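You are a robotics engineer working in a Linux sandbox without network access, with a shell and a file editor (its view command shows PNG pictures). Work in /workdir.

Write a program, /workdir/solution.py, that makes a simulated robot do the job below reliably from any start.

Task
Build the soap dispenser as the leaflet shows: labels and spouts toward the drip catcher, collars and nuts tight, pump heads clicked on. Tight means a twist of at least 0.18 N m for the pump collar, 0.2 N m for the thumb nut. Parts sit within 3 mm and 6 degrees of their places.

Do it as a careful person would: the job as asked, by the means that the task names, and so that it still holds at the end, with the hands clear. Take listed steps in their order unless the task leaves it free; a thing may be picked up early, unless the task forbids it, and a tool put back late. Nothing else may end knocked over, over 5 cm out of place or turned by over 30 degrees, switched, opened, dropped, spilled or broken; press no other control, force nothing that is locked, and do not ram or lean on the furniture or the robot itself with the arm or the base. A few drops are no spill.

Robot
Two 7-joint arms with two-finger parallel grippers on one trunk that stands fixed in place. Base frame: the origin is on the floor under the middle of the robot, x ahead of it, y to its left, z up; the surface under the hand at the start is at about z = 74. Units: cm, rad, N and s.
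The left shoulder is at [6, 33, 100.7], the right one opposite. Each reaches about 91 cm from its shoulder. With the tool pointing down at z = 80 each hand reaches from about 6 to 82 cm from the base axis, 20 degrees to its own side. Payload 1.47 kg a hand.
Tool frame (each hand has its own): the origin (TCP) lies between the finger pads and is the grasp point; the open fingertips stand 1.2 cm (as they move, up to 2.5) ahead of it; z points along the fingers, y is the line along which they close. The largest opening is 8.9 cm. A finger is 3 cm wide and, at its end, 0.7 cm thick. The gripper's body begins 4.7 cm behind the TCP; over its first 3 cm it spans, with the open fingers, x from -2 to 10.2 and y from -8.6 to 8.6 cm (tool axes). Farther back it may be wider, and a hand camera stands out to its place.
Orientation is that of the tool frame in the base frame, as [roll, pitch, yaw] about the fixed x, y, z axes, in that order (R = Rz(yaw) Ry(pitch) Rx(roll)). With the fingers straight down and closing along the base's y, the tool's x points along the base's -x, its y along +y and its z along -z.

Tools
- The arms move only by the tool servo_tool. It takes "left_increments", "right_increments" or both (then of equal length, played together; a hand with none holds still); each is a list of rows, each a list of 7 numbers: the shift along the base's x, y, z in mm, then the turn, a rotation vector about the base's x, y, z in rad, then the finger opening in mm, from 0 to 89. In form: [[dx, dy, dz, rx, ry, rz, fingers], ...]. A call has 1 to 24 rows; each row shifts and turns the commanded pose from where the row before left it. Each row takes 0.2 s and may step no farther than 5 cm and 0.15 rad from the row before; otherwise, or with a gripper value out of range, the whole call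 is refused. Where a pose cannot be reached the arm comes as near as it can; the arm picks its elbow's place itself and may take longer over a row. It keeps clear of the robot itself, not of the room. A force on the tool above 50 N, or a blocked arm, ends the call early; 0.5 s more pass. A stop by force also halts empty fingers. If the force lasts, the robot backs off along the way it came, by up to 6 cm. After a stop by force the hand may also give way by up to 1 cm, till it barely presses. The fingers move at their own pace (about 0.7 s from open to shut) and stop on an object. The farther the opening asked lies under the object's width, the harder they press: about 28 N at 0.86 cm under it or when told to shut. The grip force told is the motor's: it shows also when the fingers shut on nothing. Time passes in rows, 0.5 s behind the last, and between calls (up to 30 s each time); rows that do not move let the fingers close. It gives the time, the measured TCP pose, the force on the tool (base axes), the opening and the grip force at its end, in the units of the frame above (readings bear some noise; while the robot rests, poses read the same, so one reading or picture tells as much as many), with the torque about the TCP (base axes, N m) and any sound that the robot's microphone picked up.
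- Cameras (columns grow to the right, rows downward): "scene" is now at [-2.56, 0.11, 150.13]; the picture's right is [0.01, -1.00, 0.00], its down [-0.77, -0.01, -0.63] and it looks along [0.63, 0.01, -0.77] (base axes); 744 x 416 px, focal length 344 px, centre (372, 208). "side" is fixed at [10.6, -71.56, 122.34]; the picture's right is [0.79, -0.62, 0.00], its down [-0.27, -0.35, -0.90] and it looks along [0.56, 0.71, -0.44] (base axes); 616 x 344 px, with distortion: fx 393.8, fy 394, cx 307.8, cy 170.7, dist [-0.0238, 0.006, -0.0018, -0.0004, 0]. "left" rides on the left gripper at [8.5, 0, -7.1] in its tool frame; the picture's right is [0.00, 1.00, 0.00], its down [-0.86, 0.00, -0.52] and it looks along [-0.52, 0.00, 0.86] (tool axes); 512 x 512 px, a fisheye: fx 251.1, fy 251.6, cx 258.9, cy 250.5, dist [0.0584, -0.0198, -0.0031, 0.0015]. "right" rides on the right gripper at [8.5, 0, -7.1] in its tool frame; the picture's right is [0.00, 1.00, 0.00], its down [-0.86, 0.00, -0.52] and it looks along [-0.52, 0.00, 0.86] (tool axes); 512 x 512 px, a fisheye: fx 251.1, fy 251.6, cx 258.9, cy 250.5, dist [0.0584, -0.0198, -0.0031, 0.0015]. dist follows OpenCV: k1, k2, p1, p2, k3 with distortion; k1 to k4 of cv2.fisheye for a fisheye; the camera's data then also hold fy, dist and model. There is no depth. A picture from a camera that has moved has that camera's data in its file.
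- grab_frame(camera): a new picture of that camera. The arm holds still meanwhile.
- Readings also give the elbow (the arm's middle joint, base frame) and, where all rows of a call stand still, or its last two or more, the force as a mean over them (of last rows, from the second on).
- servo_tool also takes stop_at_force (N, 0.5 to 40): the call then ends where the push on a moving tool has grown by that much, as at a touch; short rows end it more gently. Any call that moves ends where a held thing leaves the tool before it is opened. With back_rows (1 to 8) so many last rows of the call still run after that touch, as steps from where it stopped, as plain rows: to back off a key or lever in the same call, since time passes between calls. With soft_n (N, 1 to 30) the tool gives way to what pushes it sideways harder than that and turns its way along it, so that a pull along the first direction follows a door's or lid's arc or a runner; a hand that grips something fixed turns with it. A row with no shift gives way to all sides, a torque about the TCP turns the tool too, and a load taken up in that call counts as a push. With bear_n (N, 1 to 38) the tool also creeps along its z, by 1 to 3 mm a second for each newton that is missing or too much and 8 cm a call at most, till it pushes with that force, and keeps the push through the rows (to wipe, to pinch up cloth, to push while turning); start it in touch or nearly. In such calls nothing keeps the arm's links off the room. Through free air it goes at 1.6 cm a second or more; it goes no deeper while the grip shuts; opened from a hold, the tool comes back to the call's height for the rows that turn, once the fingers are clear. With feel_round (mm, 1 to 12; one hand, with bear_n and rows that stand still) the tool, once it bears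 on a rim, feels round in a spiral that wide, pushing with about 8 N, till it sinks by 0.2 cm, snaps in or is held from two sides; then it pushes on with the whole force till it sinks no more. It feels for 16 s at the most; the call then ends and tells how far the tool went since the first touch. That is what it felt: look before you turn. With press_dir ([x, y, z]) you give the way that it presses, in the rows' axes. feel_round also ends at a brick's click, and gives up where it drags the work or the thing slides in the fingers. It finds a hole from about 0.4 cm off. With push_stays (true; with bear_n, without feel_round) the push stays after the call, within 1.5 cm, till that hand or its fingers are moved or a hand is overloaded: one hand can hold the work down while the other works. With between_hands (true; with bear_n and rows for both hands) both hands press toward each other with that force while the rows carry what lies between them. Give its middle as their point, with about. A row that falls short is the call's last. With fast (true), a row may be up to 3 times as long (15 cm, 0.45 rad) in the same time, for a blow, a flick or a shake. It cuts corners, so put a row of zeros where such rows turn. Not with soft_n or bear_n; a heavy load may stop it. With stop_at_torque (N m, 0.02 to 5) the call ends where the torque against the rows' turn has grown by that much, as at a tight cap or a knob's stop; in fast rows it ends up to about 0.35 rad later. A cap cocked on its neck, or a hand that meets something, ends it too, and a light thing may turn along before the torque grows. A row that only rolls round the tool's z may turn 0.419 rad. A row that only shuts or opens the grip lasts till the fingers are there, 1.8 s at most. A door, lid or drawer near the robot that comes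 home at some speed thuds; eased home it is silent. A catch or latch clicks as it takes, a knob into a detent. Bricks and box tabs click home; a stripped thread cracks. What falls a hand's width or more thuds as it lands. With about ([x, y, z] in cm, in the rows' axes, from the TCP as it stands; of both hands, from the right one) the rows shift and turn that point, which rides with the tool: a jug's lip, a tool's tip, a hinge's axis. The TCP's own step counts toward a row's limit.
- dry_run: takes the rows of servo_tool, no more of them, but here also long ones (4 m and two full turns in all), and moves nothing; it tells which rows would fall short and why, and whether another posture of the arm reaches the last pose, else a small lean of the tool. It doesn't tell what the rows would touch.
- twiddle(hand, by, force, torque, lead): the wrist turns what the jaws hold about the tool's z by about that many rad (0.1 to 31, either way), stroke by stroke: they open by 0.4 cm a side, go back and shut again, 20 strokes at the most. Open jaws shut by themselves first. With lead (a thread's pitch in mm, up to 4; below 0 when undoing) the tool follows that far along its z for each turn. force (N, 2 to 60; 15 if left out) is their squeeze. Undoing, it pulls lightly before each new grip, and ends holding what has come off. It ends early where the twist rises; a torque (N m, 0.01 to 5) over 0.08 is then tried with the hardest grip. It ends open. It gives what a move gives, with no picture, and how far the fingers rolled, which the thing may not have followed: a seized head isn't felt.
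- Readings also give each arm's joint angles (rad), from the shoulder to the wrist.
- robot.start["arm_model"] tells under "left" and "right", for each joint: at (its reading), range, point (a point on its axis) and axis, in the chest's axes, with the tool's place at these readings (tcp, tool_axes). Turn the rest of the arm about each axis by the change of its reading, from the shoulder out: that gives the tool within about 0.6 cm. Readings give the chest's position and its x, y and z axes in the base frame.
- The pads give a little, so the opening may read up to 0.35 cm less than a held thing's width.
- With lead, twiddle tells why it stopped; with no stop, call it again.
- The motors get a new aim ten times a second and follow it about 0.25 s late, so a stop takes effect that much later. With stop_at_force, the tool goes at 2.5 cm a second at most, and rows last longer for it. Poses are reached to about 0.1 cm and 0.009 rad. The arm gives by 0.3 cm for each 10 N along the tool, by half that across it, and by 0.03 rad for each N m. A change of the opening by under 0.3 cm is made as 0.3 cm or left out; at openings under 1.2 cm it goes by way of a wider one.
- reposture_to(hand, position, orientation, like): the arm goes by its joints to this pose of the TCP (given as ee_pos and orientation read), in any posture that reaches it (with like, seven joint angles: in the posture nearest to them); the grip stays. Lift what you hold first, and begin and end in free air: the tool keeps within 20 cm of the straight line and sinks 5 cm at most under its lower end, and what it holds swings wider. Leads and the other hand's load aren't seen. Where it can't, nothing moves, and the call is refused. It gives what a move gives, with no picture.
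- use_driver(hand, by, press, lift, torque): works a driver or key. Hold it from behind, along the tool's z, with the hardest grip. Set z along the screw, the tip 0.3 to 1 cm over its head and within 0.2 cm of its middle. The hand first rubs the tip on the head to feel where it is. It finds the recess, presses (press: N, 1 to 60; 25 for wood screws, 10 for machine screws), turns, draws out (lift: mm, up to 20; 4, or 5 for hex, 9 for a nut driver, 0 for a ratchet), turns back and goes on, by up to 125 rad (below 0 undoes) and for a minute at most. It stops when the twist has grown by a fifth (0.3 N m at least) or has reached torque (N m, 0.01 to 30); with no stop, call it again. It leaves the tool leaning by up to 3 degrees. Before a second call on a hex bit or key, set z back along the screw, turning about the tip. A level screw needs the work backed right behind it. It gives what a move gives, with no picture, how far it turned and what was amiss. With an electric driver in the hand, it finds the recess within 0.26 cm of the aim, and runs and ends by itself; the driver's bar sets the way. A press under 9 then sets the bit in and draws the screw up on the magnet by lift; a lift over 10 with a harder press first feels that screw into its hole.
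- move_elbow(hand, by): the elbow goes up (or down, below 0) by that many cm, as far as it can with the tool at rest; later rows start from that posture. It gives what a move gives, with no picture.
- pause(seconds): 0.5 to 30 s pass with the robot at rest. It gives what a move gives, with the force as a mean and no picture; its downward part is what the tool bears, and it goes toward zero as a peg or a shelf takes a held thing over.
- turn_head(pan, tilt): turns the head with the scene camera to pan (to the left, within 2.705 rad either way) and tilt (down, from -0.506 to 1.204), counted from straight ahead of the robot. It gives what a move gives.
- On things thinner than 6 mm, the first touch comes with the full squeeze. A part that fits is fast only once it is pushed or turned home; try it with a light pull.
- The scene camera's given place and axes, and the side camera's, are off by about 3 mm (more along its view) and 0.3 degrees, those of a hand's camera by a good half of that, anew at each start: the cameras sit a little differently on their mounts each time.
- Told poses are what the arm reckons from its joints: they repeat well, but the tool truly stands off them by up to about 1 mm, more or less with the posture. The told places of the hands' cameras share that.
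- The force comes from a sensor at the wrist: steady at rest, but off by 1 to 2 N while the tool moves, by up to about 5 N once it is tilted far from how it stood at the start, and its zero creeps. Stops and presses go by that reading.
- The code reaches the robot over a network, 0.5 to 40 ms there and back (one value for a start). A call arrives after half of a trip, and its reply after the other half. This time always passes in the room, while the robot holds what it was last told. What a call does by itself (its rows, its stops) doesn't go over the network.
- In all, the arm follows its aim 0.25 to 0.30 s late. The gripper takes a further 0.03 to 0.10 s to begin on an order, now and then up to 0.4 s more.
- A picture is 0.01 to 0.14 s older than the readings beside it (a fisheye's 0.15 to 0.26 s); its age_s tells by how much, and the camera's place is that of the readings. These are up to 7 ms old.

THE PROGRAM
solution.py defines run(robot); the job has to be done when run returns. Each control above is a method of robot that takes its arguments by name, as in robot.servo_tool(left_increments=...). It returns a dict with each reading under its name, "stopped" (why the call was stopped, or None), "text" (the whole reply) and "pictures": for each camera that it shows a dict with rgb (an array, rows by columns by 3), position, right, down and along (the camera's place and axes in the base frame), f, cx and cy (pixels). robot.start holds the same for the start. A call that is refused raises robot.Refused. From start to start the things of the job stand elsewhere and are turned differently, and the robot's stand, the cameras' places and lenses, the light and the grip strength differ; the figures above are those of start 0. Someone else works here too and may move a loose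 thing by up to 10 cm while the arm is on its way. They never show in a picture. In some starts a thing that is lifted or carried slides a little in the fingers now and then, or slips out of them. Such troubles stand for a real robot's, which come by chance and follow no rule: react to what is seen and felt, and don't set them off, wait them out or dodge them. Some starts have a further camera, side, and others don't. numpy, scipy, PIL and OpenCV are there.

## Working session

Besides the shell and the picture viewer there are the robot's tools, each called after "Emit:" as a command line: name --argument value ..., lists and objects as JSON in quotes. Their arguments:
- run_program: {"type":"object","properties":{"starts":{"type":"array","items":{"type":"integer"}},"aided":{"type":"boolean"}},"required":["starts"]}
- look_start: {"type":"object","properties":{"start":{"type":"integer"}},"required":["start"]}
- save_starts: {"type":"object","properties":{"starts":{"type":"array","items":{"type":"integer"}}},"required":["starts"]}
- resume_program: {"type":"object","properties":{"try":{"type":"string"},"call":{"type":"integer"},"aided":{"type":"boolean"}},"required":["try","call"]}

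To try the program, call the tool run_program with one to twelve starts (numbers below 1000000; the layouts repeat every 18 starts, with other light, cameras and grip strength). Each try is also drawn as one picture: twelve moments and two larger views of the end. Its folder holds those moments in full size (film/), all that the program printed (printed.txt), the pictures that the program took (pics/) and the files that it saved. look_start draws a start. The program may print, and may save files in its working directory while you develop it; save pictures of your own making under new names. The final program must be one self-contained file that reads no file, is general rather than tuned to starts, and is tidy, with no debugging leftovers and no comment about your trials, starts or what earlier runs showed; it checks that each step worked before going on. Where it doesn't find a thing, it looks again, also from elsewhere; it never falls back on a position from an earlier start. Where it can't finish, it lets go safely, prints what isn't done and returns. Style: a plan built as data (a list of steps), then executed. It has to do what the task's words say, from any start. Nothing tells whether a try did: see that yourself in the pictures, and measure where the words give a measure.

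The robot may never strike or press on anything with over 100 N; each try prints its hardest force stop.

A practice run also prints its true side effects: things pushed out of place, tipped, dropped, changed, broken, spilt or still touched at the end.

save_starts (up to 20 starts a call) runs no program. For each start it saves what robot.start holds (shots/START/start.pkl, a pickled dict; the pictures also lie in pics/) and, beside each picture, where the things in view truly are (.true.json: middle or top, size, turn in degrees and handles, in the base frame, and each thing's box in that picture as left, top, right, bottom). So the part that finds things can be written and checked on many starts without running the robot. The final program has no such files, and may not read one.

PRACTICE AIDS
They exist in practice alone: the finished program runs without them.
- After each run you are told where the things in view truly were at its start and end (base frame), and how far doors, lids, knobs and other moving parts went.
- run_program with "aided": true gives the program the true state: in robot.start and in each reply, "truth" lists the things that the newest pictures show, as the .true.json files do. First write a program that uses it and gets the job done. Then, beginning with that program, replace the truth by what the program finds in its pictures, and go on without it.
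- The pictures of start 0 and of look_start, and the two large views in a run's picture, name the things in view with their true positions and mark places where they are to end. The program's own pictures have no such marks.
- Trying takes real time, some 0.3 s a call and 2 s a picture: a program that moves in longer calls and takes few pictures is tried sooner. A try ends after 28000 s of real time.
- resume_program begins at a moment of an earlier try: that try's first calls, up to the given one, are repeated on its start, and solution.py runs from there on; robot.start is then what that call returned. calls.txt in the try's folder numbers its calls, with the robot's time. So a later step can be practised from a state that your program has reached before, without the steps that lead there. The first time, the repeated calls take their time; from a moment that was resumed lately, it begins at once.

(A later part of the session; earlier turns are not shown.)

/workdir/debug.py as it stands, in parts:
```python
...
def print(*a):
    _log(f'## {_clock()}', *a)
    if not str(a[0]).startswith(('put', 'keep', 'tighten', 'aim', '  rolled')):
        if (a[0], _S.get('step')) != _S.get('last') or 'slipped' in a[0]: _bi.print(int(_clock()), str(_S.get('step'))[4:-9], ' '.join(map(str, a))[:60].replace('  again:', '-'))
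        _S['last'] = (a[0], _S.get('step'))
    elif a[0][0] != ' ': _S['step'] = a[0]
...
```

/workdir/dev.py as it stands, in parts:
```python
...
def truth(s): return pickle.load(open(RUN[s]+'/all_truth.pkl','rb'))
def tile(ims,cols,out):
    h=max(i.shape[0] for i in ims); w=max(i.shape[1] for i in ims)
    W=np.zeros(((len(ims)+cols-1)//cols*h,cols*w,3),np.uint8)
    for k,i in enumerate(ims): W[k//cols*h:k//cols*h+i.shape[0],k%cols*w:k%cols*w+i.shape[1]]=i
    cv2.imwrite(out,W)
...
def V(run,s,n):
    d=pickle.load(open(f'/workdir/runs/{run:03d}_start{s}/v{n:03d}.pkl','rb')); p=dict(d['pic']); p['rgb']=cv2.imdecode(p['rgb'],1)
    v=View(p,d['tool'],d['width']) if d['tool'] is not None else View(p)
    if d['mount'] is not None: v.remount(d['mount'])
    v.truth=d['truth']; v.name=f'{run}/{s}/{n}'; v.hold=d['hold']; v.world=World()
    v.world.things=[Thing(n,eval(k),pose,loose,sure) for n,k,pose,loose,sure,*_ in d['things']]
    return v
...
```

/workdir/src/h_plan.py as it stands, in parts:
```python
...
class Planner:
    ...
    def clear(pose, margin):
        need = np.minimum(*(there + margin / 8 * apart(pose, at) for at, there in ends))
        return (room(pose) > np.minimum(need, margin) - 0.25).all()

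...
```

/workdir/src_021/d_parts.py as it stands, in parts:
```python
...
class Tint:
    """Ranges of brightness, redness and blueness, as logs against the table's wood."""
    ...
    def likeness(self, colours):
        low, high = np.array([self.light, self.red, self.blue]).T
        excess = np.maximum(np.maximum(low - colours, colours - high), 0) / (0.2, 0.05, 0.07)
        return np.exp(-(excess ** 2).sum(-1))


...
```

```bash
cd /workdir; cat src/c_view.py src/d_parts.py; cat ev.py
```

```text
# ---------------------------------------------------------------- pictures

def fingertip(opening):
    """How far the fingertips stand ahead of the TCP."""
    return math.sqrt(5.5 ** 2 - (opening / 2 - 0.9) ** 2) - 3.0


def finger_boxes(opening):
    """Boxes (low and high corner, tool frame) round the pad, the finger and the links on the +y side."""
    y, z = opening / 2, fingertip(opening)
    return [((-1.45, y, z - 3.6), (1.45, y + 0.7, z)),
            ((-1.0, y, z - 4.6), (1.0, y + 1.35, z - 1.5)),
            ((-1.2, y + 0.4, z - 6.0), (1.2, y + 2.2, z - 3.8)),
            ((-1.2, y + 1.0, z - 7.5), (1.2, y + 3.8, z - 5.1)),
            ((-1.2, y + 3.0, z - 9.5), (1.2, min(y + 5.2, 8.7), -3.8 - 0.035 * opening ** 2))]


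def finger_outline():
    """The straight edges of the wide open fingers that their own camera sees against the room."""
    lines = (((-1.0, 4.44, 1.095), (1.0, 4.44, 1.095), 6), ((-1.395, 4.44, -1.8), (-1.395, 4.44, 0.6), 6),
             ((1.45, 4.75, 1.2), (1.45, 5.0, 1.2), 2), ((1.45, 5.274, 0.9), (1.45, 5.274, -0.1), 3),
             ((1.45, 5.361, -0.8), (1.45, 5.361, -2.1), 4))
    rows = np.array([(*point, *np.sign(np.subtract(end, start)), 1)
                     for start, end, count in lines for point in np.linspace(start, end, count)])
    return Shape((), (rows, rows * (1, -1, 1, 1, -1, 1, -1)), opaque=False)


def grid(area, cell, z):
    """Points at height z that cover the area (least x, most x, least y, most y)."""
    xs, ys = np.meshgrid(np.arange(*area[:2], cell), np.arange(*area[2:], cell), indexing="ij")
    return np.dstack([xs, ys, np.full_like(xs, z)])


def corners(low, high):
    return np.array([(x, y, z) for x in (low[0], high[0]) for y in (low[1], high[1])
                     for z in (low[2], high[2])])


class View:
    """A picture and its camera; for a hand's camera also the tool pose and the finger opening."""

    def __init__(self, picture, tool=None, opening=None):
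        self.rgb = np.asarray(picture["rgb"], np.float32)
        u, _, vt = np.linalg.svd(np.array([picture["right"], picture["down"], picture["along"]]).T)
        self.told = self.pose = frame(picture["position"], u @ vt)
        self.focal = np.array([picture["f"], picture.get("fy", picture["f"])])
        self.centre = np.array([picture["cx"], picture["cy"]]) - 0.5
        self.fisheye = picture["dist"] if picture.get("model") == "fisheye" else None
        self.tool, self.screens = tool, ()
        self.clear = self.room_mask(opening)
        self.colours = self.relative_colours()

    @property
    def eye(self):
        return self.pose[:3, 3]

    def remount(self, correction):
        self.pose = self.told @ correction
        return self

    def past(self, screens):
        """The same view, blind wherever one of these (pose, solids) stands in the way."""
        twin = copy.copy(self)
        twin.screens = screens
        return twin

    def unmasked(self):
        twin = copy.copy(self)
        twin.clear = np.ones_like(self.clear)
        return twin

    def project(self, points):
        q = (points - self.eye) @ self.pose[:3, :3]
        if self.fisheye is None:
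            return q[..., :2] / np.maximum(q[..., 2:], 1e-3) * self.focal + self.centre
        off = np.hypot(q[..., 0], q[..., 1]) + 1e-9
        angle = np.minimum(np.arctan2(off, q[..., 2]), 1.5)
        bent = angle * np.polyval([*self.fisheye[::-1], 1], angle ** 2)
        return q[..., :2] * (bent / off)[..., None] * self.focal + self.centre

    def room_mask(self, opening):
        """1 where the picture shows the room, 0 on the hand itself and outside the lens's circle."""
        mask = np.ones(self.rgb.shape[:2], np.uint8)
        if self.tool is not None:
            rows, cols = np.indices(mask.shape)
            mask[np.hypot(cols - self.centre[0], rows - self.centre[1]) > 1.1 * self.focal[0]] = 0
            body = self.project(apply(self.tool, [(3.6, 0, -5.0)]))[0]
            mask[int(body[1]):] = 0
            for box in finger_boxes(opening):
                for side in (1, -1):
                    outline = self.project(apply(self.tool, corners(*box) * (1, side, 1)))
                    cv2.fillConvexPoly(mask, cv2.convexHull(outline.round().astype(np.int32)), 0)
        return cv2.erode(mask, np.ones((5, 5), np.uint8), borderValue=0).astype(np.float32)

    def relative_colours(self):
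        """Brightness, redness and blueness of each pixel, as logs against the table's wood."""
        logs = np.log(self.rgb + 4)
        image = np.dstack([logs.mean(2), logs[..., 0] - logs[..., 1], logs[..., 2] - logs[..., 1]])
        bench = grid(BENCH, 1.5, TABLE)
        found = self.sample(image, self.project(bench))[self.sees(bench)]
        wood = np.median(found, 0)
        for _ in range(3):
            off = np.linalg.norm(found[:, 1:] - wood[1:], axis=1)
            wood = np.median(found[off <= max(0.12, np.percentile(off, 20))], 0)
        return image - wood

    def sees(self, points):
        seen = self.sample(self.clear, self.project(points)) > 0.99
        for pose, solids in self.screens:
            back = inverse(pose)
            seen &= ~hidden(apply(back, points), apply(back, self.eye), solids)
        return seen

    def worth(self, points):
        """How much the view tells of level faces at these points: about 1 from 30 cm above."""
        sight = self.eye - points
        return (self.sample(self.clear, self.project(points))
                * 900 * np.maximum(sight[..., 2], 0) / np.linalg.norm(sight, axis=-1) ** 3)

    @staticmethod
    def sample(image, pixels, mode=cv2.INTER_LINEAR):
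        pixels = np.asarray(pixels, np.float32)
        out = cv2.remap(image, pixels.reshape(len(pixels), -1, 2), None, mode)
        return out.reshape(pixels.shape[:-1] + image.shape[2:])

    def find_edges(self, shape, pose, reach):
        """Look for the shape's edges within reach pixels of where the pose puts them.

        Gives the points, their normals in the picture, how far off each edge lies and its strength.
        """
        rows = shape.edges(apply(inverse(pose), self.eye))
        points = apply(pose, rows[:, :3])
        pixels = self.project(points)
        along = self.project(apply(pose, rows[:, :3] + 0.01 * rows[:, 3:6])) - pixels
        along /= np.linalg.norm(along, axis=1, keepdims=True) + 1e-12
        normals = np.column_stack([along[:, 1], -along[:, 0]])
        steps = np.arange(-reach - 1, reach + 1.01, 0.25)
        line = pixels[:, None] + steps[:, None] * normals[:, None]
        left, middle, right = (self.sample(self.rgb, line + k * along[:, None], cv2.INTER_CUBIC)
                               for k in (-1, 0, 1))
        profile = (left + middle + right) / 3
        level = profile.mean((1, 2), keepdims=True) + 50
        slope = (profile[:, 4:] - profile[:, :-4]) / level
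        askew = np.sqrt((((right - left) / (2 * level))[:, 3:-3] ** 2).mean(2))
        sign = rows[:, 6:]
        size = np.where(sign == 0, np.sqrt((slope ** 2).mean(2)), np.maximum(sign * slope.mean(2), 0))
        before, here, after = size[:, :-2], size[:, 1:-1], size[:, 2:]
        steps = steps[3:-3]
        merit = here * (here >= before) * (here >= after) * np.exp(-0.5 * (steps / reach) ** 2)
        best = np.arange(len(rows)), merit.argmax(1)
        bend = before[best] - 2 * here[best] + after[best] - 1e-9
        offsets = steps[best[1]] + 0.25 * np.clip(0.5 * (before[best] - after[best]) / bend, -1, 1)
        strength = (np.clip((here[best] - 0.012) / 0.05, 0, 1) * (merit[best] > 0)
                    / (1 + (2 * askew[best] / (here[best] + 0.02)) ** 4))
        seen = self.sees(points)
        return points[seen], normals[seen], offsets[seen], strength[seen]

    def drift(self, points, normals, twists, origin):
        """Pixels that each edge moves along its normal for a unit of each twist about the origin."""
        shifts = twists[:, None, :3] + np.cross(twists[:, None, 3:], points - origin)
        return ((self.project(points + 1e-4 * shifts) - self.project(points)) * normals).sum(2).T / 1e-4


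def robust_step(slopes, offsets, strength, reach, state, spread):
    """The change of state that best explains the edge offsets, with a prior of this spread."""
    step = np.zeros(len(state))
    for width in np.geomspace(reach, max(0.4, reach / 5), 8):
        weight = 0.4 * strength / (1 + ((offsets - slopes @ step) / width) ** 2) ** 2
        step = np.linalg.solve((slopes.T * weight) @ slopes + np.diag(spread ** -2.0),
                               (slopes.T * weight) @ offsets - state / spread ** 2)
    return step


def fit(shape, pose, views, twists, spread, reaches=(6, 4, 2.5, 2)):
    """Move the pose by the given twists till the shape's edges lie on those in the views."""
    state, spread = np.zeros(len(twists)), np.array(spread, float)
    for reach in reaches:
        now = moved(pose, state @ twists)
        found = [view.find_edges(shape, now, reach) for view in views]
        slopes = np.vstack([view.drift(*f[:2], twists, now[:3, 3]) for view, f in zip(views, found)])
        offsets, strength = (np.concatenate([f[i] for f in found]) for i in (2, 3))
        state += robust_step(slopes, offsets, strength, reach, state, spread)
    return moved(pose, state @ twists)


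def support(shape, pose, view):
    """The share of the shape's edges that the view bears out, and the share that it could show."""
    _, _, offsets, strength = view.find_edges(shape, pose, 2)
    count = len(shape.edges(apply(inverse(pose), view.eye)))
    return (strength * np.exp(-0.5 * (offsets / 0.9) ** 2)).sum() / max(len(offsets), 1), len(offsets) / count


# ---------------------------------------------------------------- the things of the job (cm)

TRAY_FLOOR = 0.4
RACK_FLOOR = 0.6
PITCH = 7.0
POST_Y = 12.5
WELL_X = -6.1
POCKET_FLOOR = 1.2


@dataclass(frozen=True)
class Tint:
    """Ranges of brightness, redness and blueness, as logs against the table's wood."""
    light: tuple
    red: tuple = (-0.21, -0.12)
    blue: tuple = (0.2, 0.38)

    def likeness(self, colours):
        low, high = np.array([self.light, self.red, self.blue]).T
        excess = np.maximum(np.maximum(low - colours, colours - high), 0) / (0.2, 0.05, 0.07)
        return np.exp(-(excess ** 2).sum(-1))


BROWN = Tint((-1.3, -0.55), (0.25, 0.45), (-0.45, -0.05))
CREAM = Tint((0.0, 0.5), (-0.14, -0.09), (0.1, 0.19))
GREEN = Tint((-1.1, -0.1), (-0.7, -0.35), (-0.1, 0.15))
GOLD = Tint((-1.1, 0.7), (-0.2, 0.12), (-0.9, -0.2))
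PALE = Tint((-0.05, 0.9))
GREY = Tint((-0.8, 0.9))
DARK = Tint((-1.8, -0.15), blue=(0.2, 0.45))


@dataclass(frozen=True, eq=False)
class Kind:
    """What a thing looks like. Face and beside are points on its top and just off it."""
    shape: Shape
    tint: Tint
    face: np.ndarray
    beside: np.ndarray
    period: float
    cell: float = 0.3
    standing: "Kind" = None    # for a part that has fallen over, its kind when upright

    @property
    def attitude(self):
        return self.shape.attitude if self.standing else np.eye(4)

    @property
    def twists(self):
        return np.eye(6)[[0, 1, 5] if self.period else [0, 1]]


def spots(z, *prisms):
    return np.vstack([prism.rim(z)[:, :3] for prism in prisms])


def base_kind():
    pockets = [block(2.77, 2.77, 0, 3.2, 0, k * PITCH) for k in (-1, 0, 1)]
    plate = block(6.25, 14.5, 0, POCKET_FLOOR, -2.75)
    well, wall = block(2.1, 10.1, 0, 1.8, WELL_X), block(2.5, 10.55, 0, 1.8, WELL_X)
    posts = [cylinder(radius, 0, top, 0, y) for y in (-POST_Y, POST_Y)
             for radius, top in ((0.7, 10.55), (0.3, 12.65))]
    shape = Shape((block(3.2, 10.2, 0, 3.2), plate, wall, *posts),
                  (*(pocket.rim(3.2, -1) for pocket in pockets), well.rim(1.8, -1), wall.rim(1.8, 1),
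                   plate.rim(POCKET_FLOOR, -1)))
    face = spots(POCKET_FLOOR, block(1, 9, 0, 0, WELL_X), *(block(5, 0.8, 0, 0, -2.75, y) for y in (-13, 13)))
    return Kind(shape, DARK, face, spots(POCKET_FLOOR, block(8, 16, 0, 0, -2.75)), 2 * math.pi)


def leaflet_kind():
    """An A3 sheet that leans back by 30 degrees on its stand."""
    sheet, slope = block(14.9, 21.0, 0, 0, 14.9).rim(0, 1), turn((0, -rad(60), 0))
    rim = np.column_stack([sheet[:, :3] @ slope.T + 0.55 * UP, sheet[:, 3:6] @ slope.T, sheet[:, 6]])
    stairs = [block((20 - front) / 2, 21.3, 0, (front + 2) * math.sqrt(3), (20 + front) / 2)
              for front in np.arange(-0.5, 14, 1.5)]
    beside = block(0.4, 20, 0, 0, -1.2), block(1, 0.5, 0, 0, 1, -23), block(1, 0.5, 0, 0, 1, 23)
    return Kind(Shape(tuple(stairs), (rim,), opaque=False), PALE,
                spots(0.55, block(0.4, 20, 0, 0, 1.2)), spots(0.55, *beside), 2 * math.pi)


def tray_kind():
    walls = [block(0.15, 13, 0, 1.4, x) for x in (-9.85, 9.85)]
    walls += [block(10, 0.15, 0, 1.4, 0, y) for y in (-12.85, 12.85)]
    shape = Shape((block(10, 13, 0, TRAY_FLOOR), *walls), (Prism(9.72, 12.72, 1, 0, 0).rim(1.4, -1),))
    return Kind(shape, GREY, spots(1, block(9, 12, 0, 0)), spots(1, block(11, 14, 0, 0)), math.pi)


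def rack_kind():
    """The tubes' rack is never searched for: it stands where they do."""
    shape = Shape((block(1.6, 8.0, 0, 5.3), block(3.1, 8.3, 0, 0.6)), ())
    return Kind(shape, BROWN, np.zeros((0, 3)), np.zeros((0, 3)), math.pi)


def bottle_kind(tint):
    body, neck = Pebble(2.67, 2.67, 0.38, 0.12, 9.2), cylinder(1.25, 9.2, 10.95)
    rims = neck.rim(10.95), cylinder(0.63, 0, 0).rim(10.95, -1)
    return Kind(Shape((body, neck), rims, (0, 1), soft_rims=(body.rim(9.0),)), tint,
                spots(9.2, block(2.1, 2.1, 0, 0)), spots(9.2, block(3.5, 3.5, 0, 0)), math.pi / 2)


def tube_kind():
    stem, body, flange = cylinder(0.4, 11.3, 13.5), cylinder(0.7, 9.8, 11.3), cylinder(1.22, 9.5, 9.8)
    shape = Shape((stem, body, flange, cylinder(0.58, 6.7, 9.5), cylinder(0.28, 0, 6.7)),
                  (stem.rim(13.5), body.rim(11.3), flange.rim(9.8)), (0, 1, 3))
    return Kind(shape, PALE, spots(9.8, cylinder(0.9, 0, 0)), spots(9.8, cylinder(1.8, 0, 0)), 0, 0.15)


def ring_kind(tint, radius, foot, top, hole):
    ring = cylinder(radius, foot, top)
    shape = Shape((ring, cylinder(hole + 0.3, 0, top)),
                  (ring.rim(top), ring.rim(foot), cylinder(hole, 0, 0).rim(top)), (0,))
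    return Kind(shape, tint, spots(top, cylinder((radius + hole) / 2, 0, 0)),
                spots(top, cylinder(radius + 0.6, 0, 0)), 0, 0.15)


def head_kind():
    cap, spout = cylinder(1.18, 0, 2.1), block(2.0, 0.35, 1.55, 2.0, -3.2)
    shape = Shape((cap, spout), (cap.rim(2.1), cap.rim(0), spout.rim(2.0), spout.rim(1.55)), (0,))
    return Kind(shape, DARK, spots(2.0, cylinder(0.7, 0, 0), block(1.7, 0.1, 0, 0, -3.2)),
                spots(2.0, block(3.9, 1.8, 0, 0, -2)), 2 * math.pi, 0.15)


def bar_kind():
    plate = block(2.5, 14.0, 0, 0.9)
    holes = [cylinder(1.76, 0, 0, 0, k * PITCH) for k in (-1, 0, 1)]
    holes += [cylinder(0.34, 0, 0, 0, y) for y in (-POST_Y, POST_Y)]
    shape = Shape((plate,), (plate.rim(0.9), plate.rim(0), *(hole.rim(0.9) for hole in holes)))
    return Kind(shape, GREY, spots(0.9, *(block(1.6, 0.8, 0, 0, 0, y) for y in (-10.5, -3.5, 3.5, 10.5))),
                spots(0.9, block(3.4, 14.9, 0, 0)), math.pi)


def catcher_kind():
    dish = block(2.0, 10.0, 0, 1.6)
    shape = Shape((dish,), (dish.rim(1.6, 1), dish.rim(0), block(1.74, 9.75, 0, 0).rim(1.6, -1)))
    return Kind(shape, PALE, spots(1.6, block(0.8, 8.8, 0, 0)), spots(1.6, block(3.0, 11.0, 0, 0)), math.pi)


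def fallen_bottle_kind(bottle):
    shape = tipped(bottle.shape, frame((-4.66, 0, 2.67), turn((0, rad(90), 0))))
    face = spots(5.34, block(0.8, 2, 0, 0, -3.2), block(0.2, 2, 0, 0, 3.8))
    return Kind(shape, bottle.tint, face, spots(5.34, block(5.4, 3.5, 0, 0)), 2 * math.pi, standing=bottle)


def fallen_tube_kind(tube):
    """It rests on its tip and its flange."""
    shape = tipped(replace(tube.shape, outlined=(0, 1, 3, 4)), frame((-6.7, 0, 0.28), turn((0, rad(84.4), 0))))
    return Kind(shape, PALE, spots(1.0, block(3, 0.2, 0, 0, 3.3)), spots(1.0, block(7.5, 1.7, 0, 0)),
                2 * math.pi, 0.2, tube)


BASE, LEAFLET, TRAY, RACK = base_kind(), leaflet_kind(), tray_kind(), rack_kind()
SHAMPOO, CONDITIONER, BODY_WASH = BOTTLES = tuple(map(bottle_kind, (BROWN, CREAM, GREEN)))
CATCHER, TUBE, BAR, HEAD = catcher_kind(), tube_kind(), bar_kind(), head_kind()
COLLAR, NUT = ring_kind(GREY, 1.59, 0, 1.7, 0.75), ring_kind(GOLD, 1.32, 0.45, 1.4, 0.33)
FALLEN = {TUBE: fallen_tube_kind(TUBE), **{bottle: fallen_bottle_kind(bottle) for bottle in BOTTLES}}
import re,sys,glob
run=int(sys.argv[1])
for s in sys.argv[2].split(','):
    L=open(f'runs/{run:03d}_start{s}/log.txt').read().split('\n'); t=0; v=''; on=False; lo,hi=(float(x) for x in (sys.argv[3:5] or (0,1e9)))
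    print('== start',s)
    for i,l in enumerate(L):
        m=re.match(r'\[\d+\] ([\d.]+) ',l)
        if m: t=float(m.group(1))
        m=re.search(r'look (v\d+)',l)
        if m: v=m.group(1)
        if not lo<=t<=hi: continue
        nxt=' '.join(x for x in L[i+1:i+2])
        if ('again' in l or 'SKIP' in l or (l.startswith('   refind') and ' True' in l) or (l.startswith('   pin') and 'again' in nxt) or (l.startswith('   held') and 'SLID' in l)):
            l=re.sub(r'\.\d\d?(?= |\))','',l) if 'TRUE' not in l else l
            print(v,re.sub(r'\s+',' ',l.replace('conditioner','cond').replace('drip catcher','catcher').replace('body wash','wash').replace(' True',''))[:135])
```

```bash
cd /workdir; python ev.py 24 5,6 0 950 | cut -c1-170 | head -150
```

```text
== start 5
v020 ## 157 again: test drop 1
v022  refind catcher 5s (58.76,14.05,75.62 y1.0 t2.3) TRUE [58.9, 14.0] z[75.2, 77.5] y-179.0 t2
v025 ## 200 again: test drop 2
v027  refind catcher 5s (58.13,7.03,75.88 y178.8 t4.2) TRUE [58.1, 7.0] z[75.8, 77.4] y179.0 t0
v035 ## 290 again: test drop 1
v037  refind shampoo FALLEN 10s (62.52,14.52,77.39 y1.7 t1.4) TRUE [63.6, 14.5] z[77.2, 82.6] y2.0 t90
v043 ## 372 again: the fingers met something on the way down
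v045  refind shampoo FALLEN 1s (35.27,4.43,74.00 y150.9 t0.0) TRUE [34.5, 4.9] z[74.0, 79.4] y151.0 t90
v054 ## 450 again: test drop 2
v054 ## 450 SKIP test drop 2
v057 ## 475 again: test drop 1
v059  refind cond 11s (64.62,6.70,77.33 y1.8 t0.1) TRUE [64.7, 6.6] z[77.2, 88.2] y2.0 t0
v063 ## 520 again: test drop 2
v064  refind cond FALLEN 1s (49.01,15.06,74.00 y-180.0 t0.0) TRUE [56.6, 14.8] z[75.5, 85.9] y0.0 t58
v080 ## 655 again: the label of the cond wasn't to be seen
v091 ## 740 again: the label of the cond wasn't to be seen
v091 ## 740 SKIP the label of the cond wasn't to be seen
v094 ## 772 again: test drop 1
v095  refind wash FALLEN 1s (48.27,3.23,74.00 y161.0 t0.0) TRUE [47.7, 3.5] z[74.0, 79.4] y-19.0 t90
v110 ## 879 again: test drop 2
v111  refind wash FALLEN 1s (49.08,7.39,74.00 y-164.4 t0.0) TRUE [48.3, 7.0] z[74.0, 79.4] y16.0 t90
v116 ## 925 SKIP too many attempts
== start 6
v016 ## 129 again: test drop 1
v017  refind catcher 1s (53.84,-5.10,74.00 y0.8 t0.0) TRUE [53.9, -5.1] z[74.0, 76.5] y1.0 t13
v017 ## 136 again: no hand gets at the catcher
v017 ## 136 again: no hand gets at the catcher
v017 ## 136 again: no hand gets at the catcher
v017 ## 136 again: no hand gets at the catcher
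v017 ## 136 SKIP no hand gets at the catcher
v028 ## 200 again: the label of the shampoo wasn't to be seen
v032 ## 237 again: test drop 1
v033  refind shampoo FALLEN 1s (47.70,-4.98,74.00 y177.5 t0.0) TRUE [47.2, -4.9] z[74.3, 81.2] y-2.0 t98
v035  pin shampoo False m0.32 s0.75 (47.41,-5.24,74.00 y176.3 t0.0) TRUE [47.2, -4.9] z[74.3, 81.2] y-2.0 t98
v035 ## 265 again: it has been moved
v037  refind shampoo FALLEN 10s (48.28,-4.95,75.22 y177.9 t7.0) TRUE [47.2, -4.9] z[74.3, 81.2] y-2.0 t98
v047 ## 386 again: test drop 2
v047 ## 386 SKIP test drop 2
v050 ## 419 again: test drop 1
v051  refind cond FALLEN 1s (40.19,-17.30,74.00 y-176.1 t0.0) TRUE [39.5, -17.4] z[74.0, 79.4] y3.0 t90
v061 ## 534 again: test drop 2
v064  refind cond FALLEN 14s (61.26,-12.03,77.20 y-0.0 t23.2) TRUE [42.8, -22.6] z[74.0, 79.4] y-19.0 t90
v069 ## 608 again: the cond doesn't go down to its seat
v073 ## 635 again: the cond doesn't go down to its seat
v073 ## 635 SKIP the cond doesn't go down to its seat
v080 ## 689 again: test drop 1
v083 ## 718 again: the wash isn't to be seen
v083 ## 718 again: none left
v083 ## 718 again: none left
v083 ## 718 again: none left
v083 ## 718 SKIP none left
v084  pin cond False m0.25 s1.00 (61.50,-11.92,78.31 y19.2 t23.1) TRUE [45.8, -21.7] z[74.0, 79.4] y-31.0 t90
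v084 ## 758 again: things have moved
v086  refind cond FALLEN 9s (44.93,-20.81,74.37 y-33.8 t6.0) TRUE [45.8, -21.7] z[74.0, 79.4] y-31.0 t90
v087 ## 797 again: the fingers met something on the way down
v088  refind cond FALLEN 1s (45.01,-21.19,74.00 y-30.8 t0.0) TRUE [45.8, -21.7] z[74.0, 79.4] y-31.0 t90
v089 ## 827 again: the fingers met something on the way down
v090  refind cond FALLEN 1s (45.01,-21.17,74.00 y-30.7 t0.0) TRUE [45.8, -21.7] z[74.0, 79.4] y-31.0 t90
v091 ## 862 again: the fingers met something on the way down
v092  refind cond FALLEN 1s (45.00,-21.17,74.00 y-30.9 t0.0) TRUE [45.8, -21.7] z[74.0, 79.4] y-31.0 t90
v093 ## 898 again: the fingers met something on the way down
v093 ## 898 SKIP the fingers met something on the way down
v096 ## 933 again: test drop 1
v097  refind thumb nut 0s (60.50,-38.78,74.00 y0.0 t0.0) TRUE [60.6, -39.0] z[74.0, 75.4] y-86.0 t180
```

```bash
cd /workdir; cat > t1.py <<'E'
from dev import *
ims=[]
for r,s,n in [(24,5,64),(24,0,64),(24,6,17),(24,6,81),(24,6,82),(24,6,83),(24,6,62),(24,0,38)]:
    v=V(r,s,n); im=np.ascontiguousarray(np.clip(255*(v.rgb/255)**0.8,0,255).astype(np.uint8)[:,:,::-1]); cv2.putText(im,v.name,(3,14),0,0.5,(0,255,255),1); ims.append(im[:440])
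tile(ims,4,'v/a.png')
v=V(24,6,83); print([(t['name'],t['centre'],t['tilt']) for t in v.truth if 'bottle' in t['name']]); print(v.truth[0])
E
python t1.py; cat src/b_shape.py | sed -n 1,166p
```

```text
[('shampoo bottle', [45.1, -14.1, 77.3], 96), ('conditioner bottle', [45.8, -21.7, 76.7], 90), ('body wash bottle', [65.0, -17.8, 81.6], 24)]
{'name': 'shampoo bottle', 'centre': [45.1, -14.1, 77.3], 'size': [5.4, 5.4, 11.0], 'yaw': -177.0, 'tilt': 96, 'foot_top_z': [73.8, 80.9]}


# ---------------------------------------------------------------- shapes

def box_points(low, high, spacing):
    """Points all over the faces of a box."""
    axes = [np.linspace(a, b, math.ceil((b - a) / spacing) + 1) for a, b in zip(low, high)]
    points = np.stack(np.meshgrid(*axes), -1).reshape(-1, 3)
    return points[((points == low) | (points == high)).any(1)]


@dataclass(frozen=True)
class Prism:
    """An upright prism on a rectangle with rounded corners; a cylinder if they take it all."""
    half_x: float
    half_y: float
    corner: float
    foot: float
    top: float
    x: float = 0.0
    y: float = 0.0

    def gap(self, points):
        """Level distance from the wall, below 0 inside."""
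        q = np.abs(points[..., :2] - (self.x, self.y)) - (self.half_x, self.half_y) + self.corner
        return np.linalg.norm(np.maximum(q, 0), axis=-1) + np.minimum(q.max(-1), 0) - self.corner

    def holds(self, points, slack):
        z = points[..., 2]
        return (self.gap(points) < slack) & (z > self.foot - slack) & (z < self.top + slack)

    def distance(self, points, margin):
        """How near the nearest point comes to the prism, widened by the margin."""
        level = self.gap(points) - margin
        height = np.maximum(self.foot - points[:, 2], points[:, 2] - self.top)
        return (np.hypot(np.maximum(level, 0), np.maximum(height, 0))
                + np.minimum(np.maximum(level, height), 0)).min()

    def skin(self):
        points = box_points((-self.half_x, -self.half_y, self.foot), (self.half_x, self.half_y, self.top), 1.4)
        if self.corner == self.half_x:
            points[:, :2] /= np.maximum(np.hypot(*points[:, :2].T) / self.corner, 1)[:, None]
        return points + (self.x, self.y, 0)

    def rim(self, z, inside=0):
        """Edge samples (point, direction, sign) round the wall; inside: +1 lighter, -1 darker."""
        if self.corner == self.half_x == self.half_y:
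            angles = np.linspace(0, 2 * math.pi, int(10 + 12 * self.corner), endpoint=False)
            rows = [(*(self.corner * heading(a)), *heading(a + math.pi / 2)) for a in angles]
        else:
            rows = []
            for side in range(4):
                out, half = (self.half_x, self.half_y)[::-1 if side % 2 else 1]
                half -= self.corner + min(0.3, half / 2)
                normal, along = heading(side * math.pi / 2), heading((side + 1) * math.pi / 2)
                rows += [(*(out * normal + s * along), *along)
                         for s in np.linspace(-half, half, int(2 + 3.5 * math.sqrt(half)))]
        return np.column_stack([rows, np.full(len(rows), inside)]) + (self.x, self.y, z, 0, 0, 0, 0)

    def flanks(self, eye):
        """Edge samples on the two upright outlines that are seen from the eye."""
        if self.gap(eye) < 0.1:
            return np.zeros((0, 7))
        angles = np.linspace(0.01, 2 * math.pi, 72)
        normals = np.column_stack([np.cos(angles), np.sin(angles)])
        core = np.array([self.half_x, self.half_y]) - self.corner
        wall = np.sign(normals) * core + normals * self.corner + (self.x, self.y)
        sight = np.arctan2(*(wall - eye[:2]).T[::-1]) - bearing((self.x, self.y) - eye[:2])
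        height = self.top - self.foot
        levels = self.foot + height * np.linspace(0.15, 0.85, int(1 + 2.5 * math.sqrt(height)))
        return np.array([(*wall[pick(wrap(sight))], z, 0, 0, 1, 0)
                         for pick in (np.argmin, np.argmax) for z in levels])


class Pebble(Prism):
    """A box that is rounded along all its edges."""

    @cached_property
    def core(self):
        half = np.array([self.half_x, self.half_y, (self.top - self.foot) / 2])
        return np.array([self.x, self.y, self.foot + half[2]]), half - self.corner

    def holds(self, points, slack):
        middle, half = self.core
        return np.linalg.norm(np.maximum(np.abs(points - middle) - half, 0), axis=-1) < self.corner + slack

    def flanks(self, eye):
        """Edge samples all round the outline that is seen from the eye."""
        (middle, half), rows = self.core, []
        for axis, first, second, side in product(range(3), *[(-1, 1)] * 3):
            along, u, v = np.roll(np.eye(3), -axis, 0) * [[1], [first], [second]]
            edge = middle + half * (u + v)
            sight = (eye - edge) @ np.array([u, v]).T
            angle = wrap(bearing(sight) + side * math.acos(min(1.0, self.corner / np.linalg.norm(sight))))
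            if 0 <= angle <= math.pi / 2:
                edge = edge + self.corner * (u * math.cos(angle) + v * math.sin(angle))
                rows += [(*(edge + s * half * along), *along, 0) for s in np.linspace(-0.95, 0.95, 9)]
        return np.reshape(rows, (-1, 7))


def cylinder(radius, foot, top, x=0.0, y=0.0):
    return Prism(radius, radius, radius, foot, top, x, y)


def block(half_x, half_y, foot, top, x=0.0, y=0.0):
    return Prism(half_x, half_y, 0.0, foot, top, x, y)


def hidden(points, eye, solids):
    """Which points lie behind one of the solids."""
    ways = (eye - points)[..., None, :]
    steps = np.r_[np.geomspace(0.15, 2, 10), np.arange(2.6, 22, 0.7)][:, None]
    line = points[..., None, :] + ways * np.minimum(steps / np.linalg.norm(ways, axis=-1, keepdims=True), 1)
    out = np.zeros(points.shape[:-1], bool)
    for solid in solids:
        out |= solid.holds(line, -0.03).any(-1)
    return out


@dataclass(frozen=True, eq=False)
class Shape:
    """Solids with their edges, in a frame at the middle of the thing's foot."""
    solids: tuple
    rims: tuple
    outlined: tuple = ()
    opaque: bool = True
    soft_rims: tuple = ()      # good for finding the thing, too soft to measure by

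    @cached_property
    def skin(self):
        return np.vstack([solid.skin() for solid in self.solids])

    @cached_property
    def radius(self):
        return np.hypot(*self.skin[:, :2].T).max()

    @cached_property
    def height(self):
        return self.skin[:, 2].max()

    def edges(self, eye):
        rows = np.vstack([*self.rims, *(self.solids[i].flanks(eye) for i in self.outlined)])
        return rows[~hidden(rows[:, :3], eye, self.solids)] if self.opaque else rows


@dataclass(frozen=True, eq=False)
class Tipped(Shape):
    """A shape that has fallen over: the standing one's frame has this attitude in a level frame."""
    standing: Shape = None
    attitude: np.ndarray = None

    @cached_property
    def skin(self):
        return apply(self.attitude, self.standing.skin)

    def edges(self, eye):
        rows = self.standing.edges(apply(inverse(self.attitude), eye))
        return np.column_stack([apply(self.attitude, rows[:, :3]), rows[:, 3:6] @ self.attitude[:3, :3].T, rows[:, 6]])


def tipped(shape, attitude):
    skins = [apply(attitude, solid.skin()) for solid in shape.solids]
    solids = tuple(block(*(high - low)[:2] / 2, low[2], high[2], *(high + low)[:2] / 2)
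                   for low, high in ((skin.min(0), skin.max(0)) for skin in skins))
    fallen = Tipped(solids, (), standing=shape, attitude=attitude)
    return replace(fallen, rims=(fallen.edges(200 * UP),))
```

View /workdir/v/a.png

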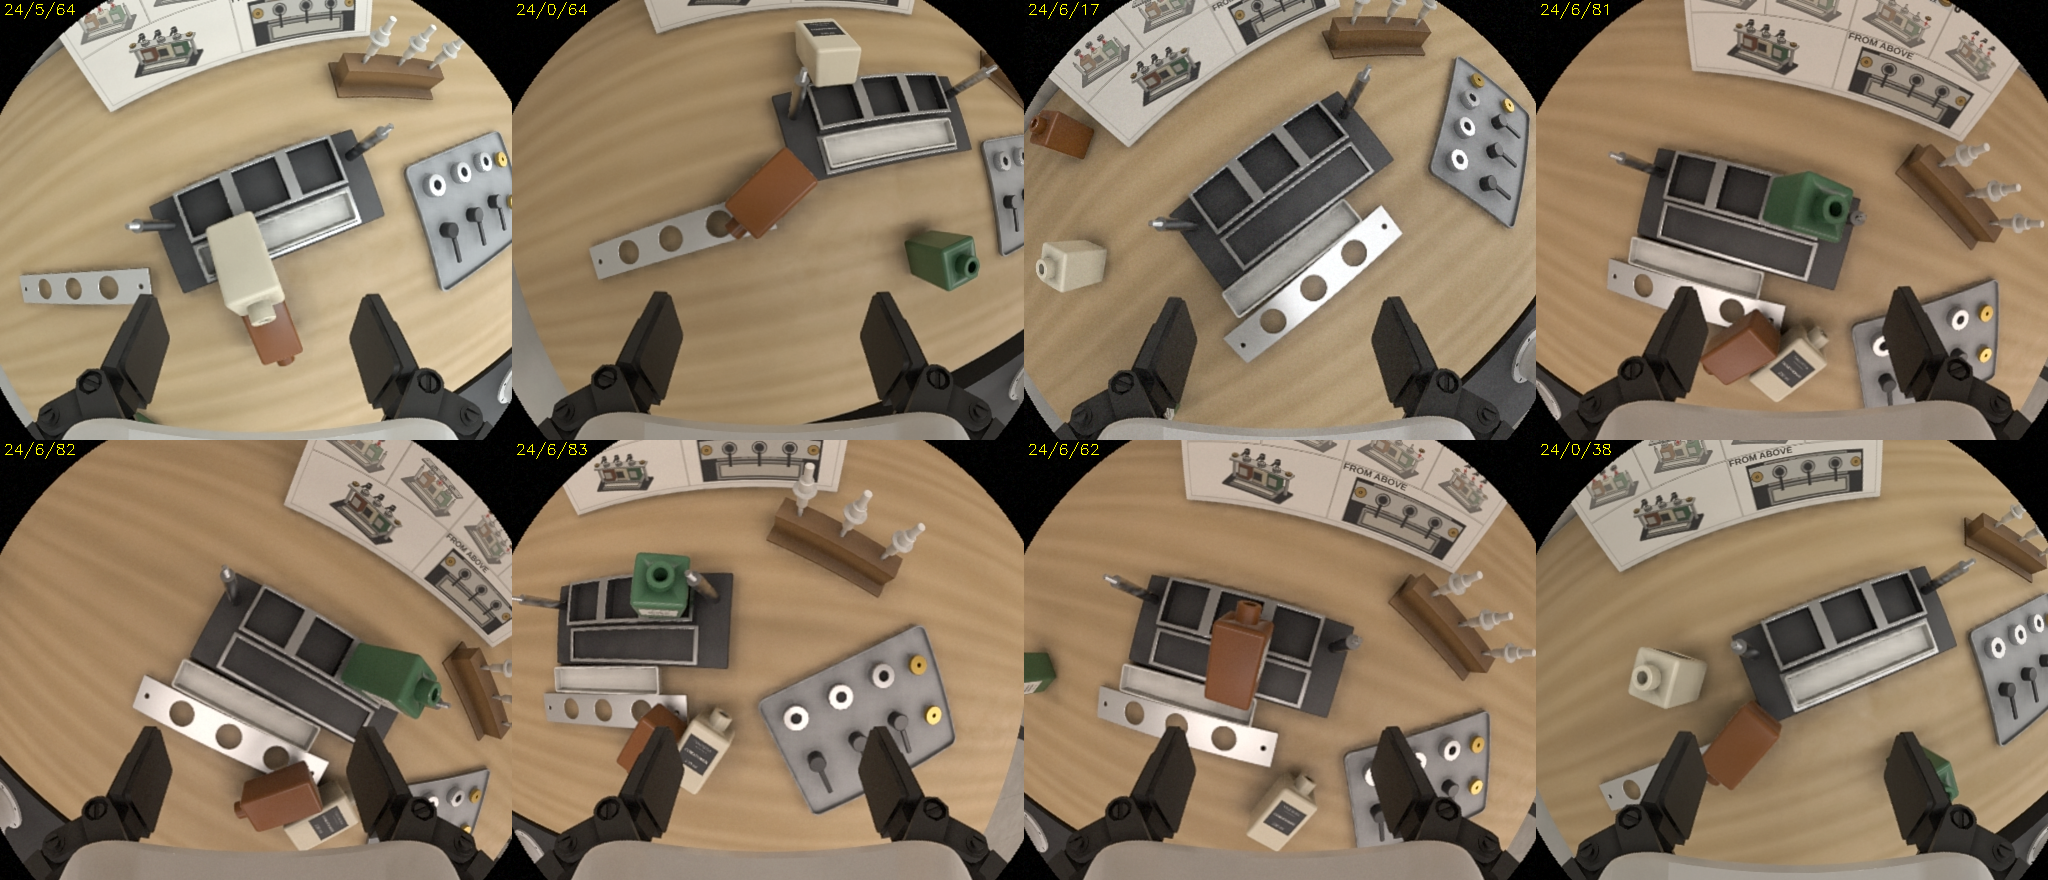

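```bash
cd /workdir; cat > t1.py <<'E'
from dev import *
ims=[]
L=[(24,5,64),(24,0,64),(24,6,81),(24,6,62),(24,9,42),(24,5,95)]
T=[Tint((-1.5,-0.1),(0.12,0.5),(-0.5,0.0)),Tint((-0.5,0.7),(-0.145,-0.06),(0.07,0.21)),Tint((-1.5,0.1),(-0.8,-0.28),(-0.1,0.25))]
for r,s,n in L:
    v=V(r,s,n); im=np.ascontiguousarray(np.clip(255*(v.rgb/255)**0.8,0,255).astype(np.uint8)[:,:,::-1]); cv2.putText(im,v.name,(3,14),0,0.5,(0,255,255),1); ims.append(cv2.resize(im[:400],None,fx=.65,fy=.65))
for TT in ([k.tint for k in BOTTLES],T):
  for r,s,n in L:
    v=V(r,s,n); c=cv2.GaussianBlur(v.colours,(0,0),1.2)
    m=np.dstack([TT[1].likeness(c),TT[2].likeness(c),TT[0].likeness(c)])*v.clear[...,None]
    ims.append(cv2.resize((255*m).astype(np.uint8)[:400],None,fx=.65,fy=.65))
tile(ims,6,'v/a.png')
E
python t1.py
```

```text
(no output)
```

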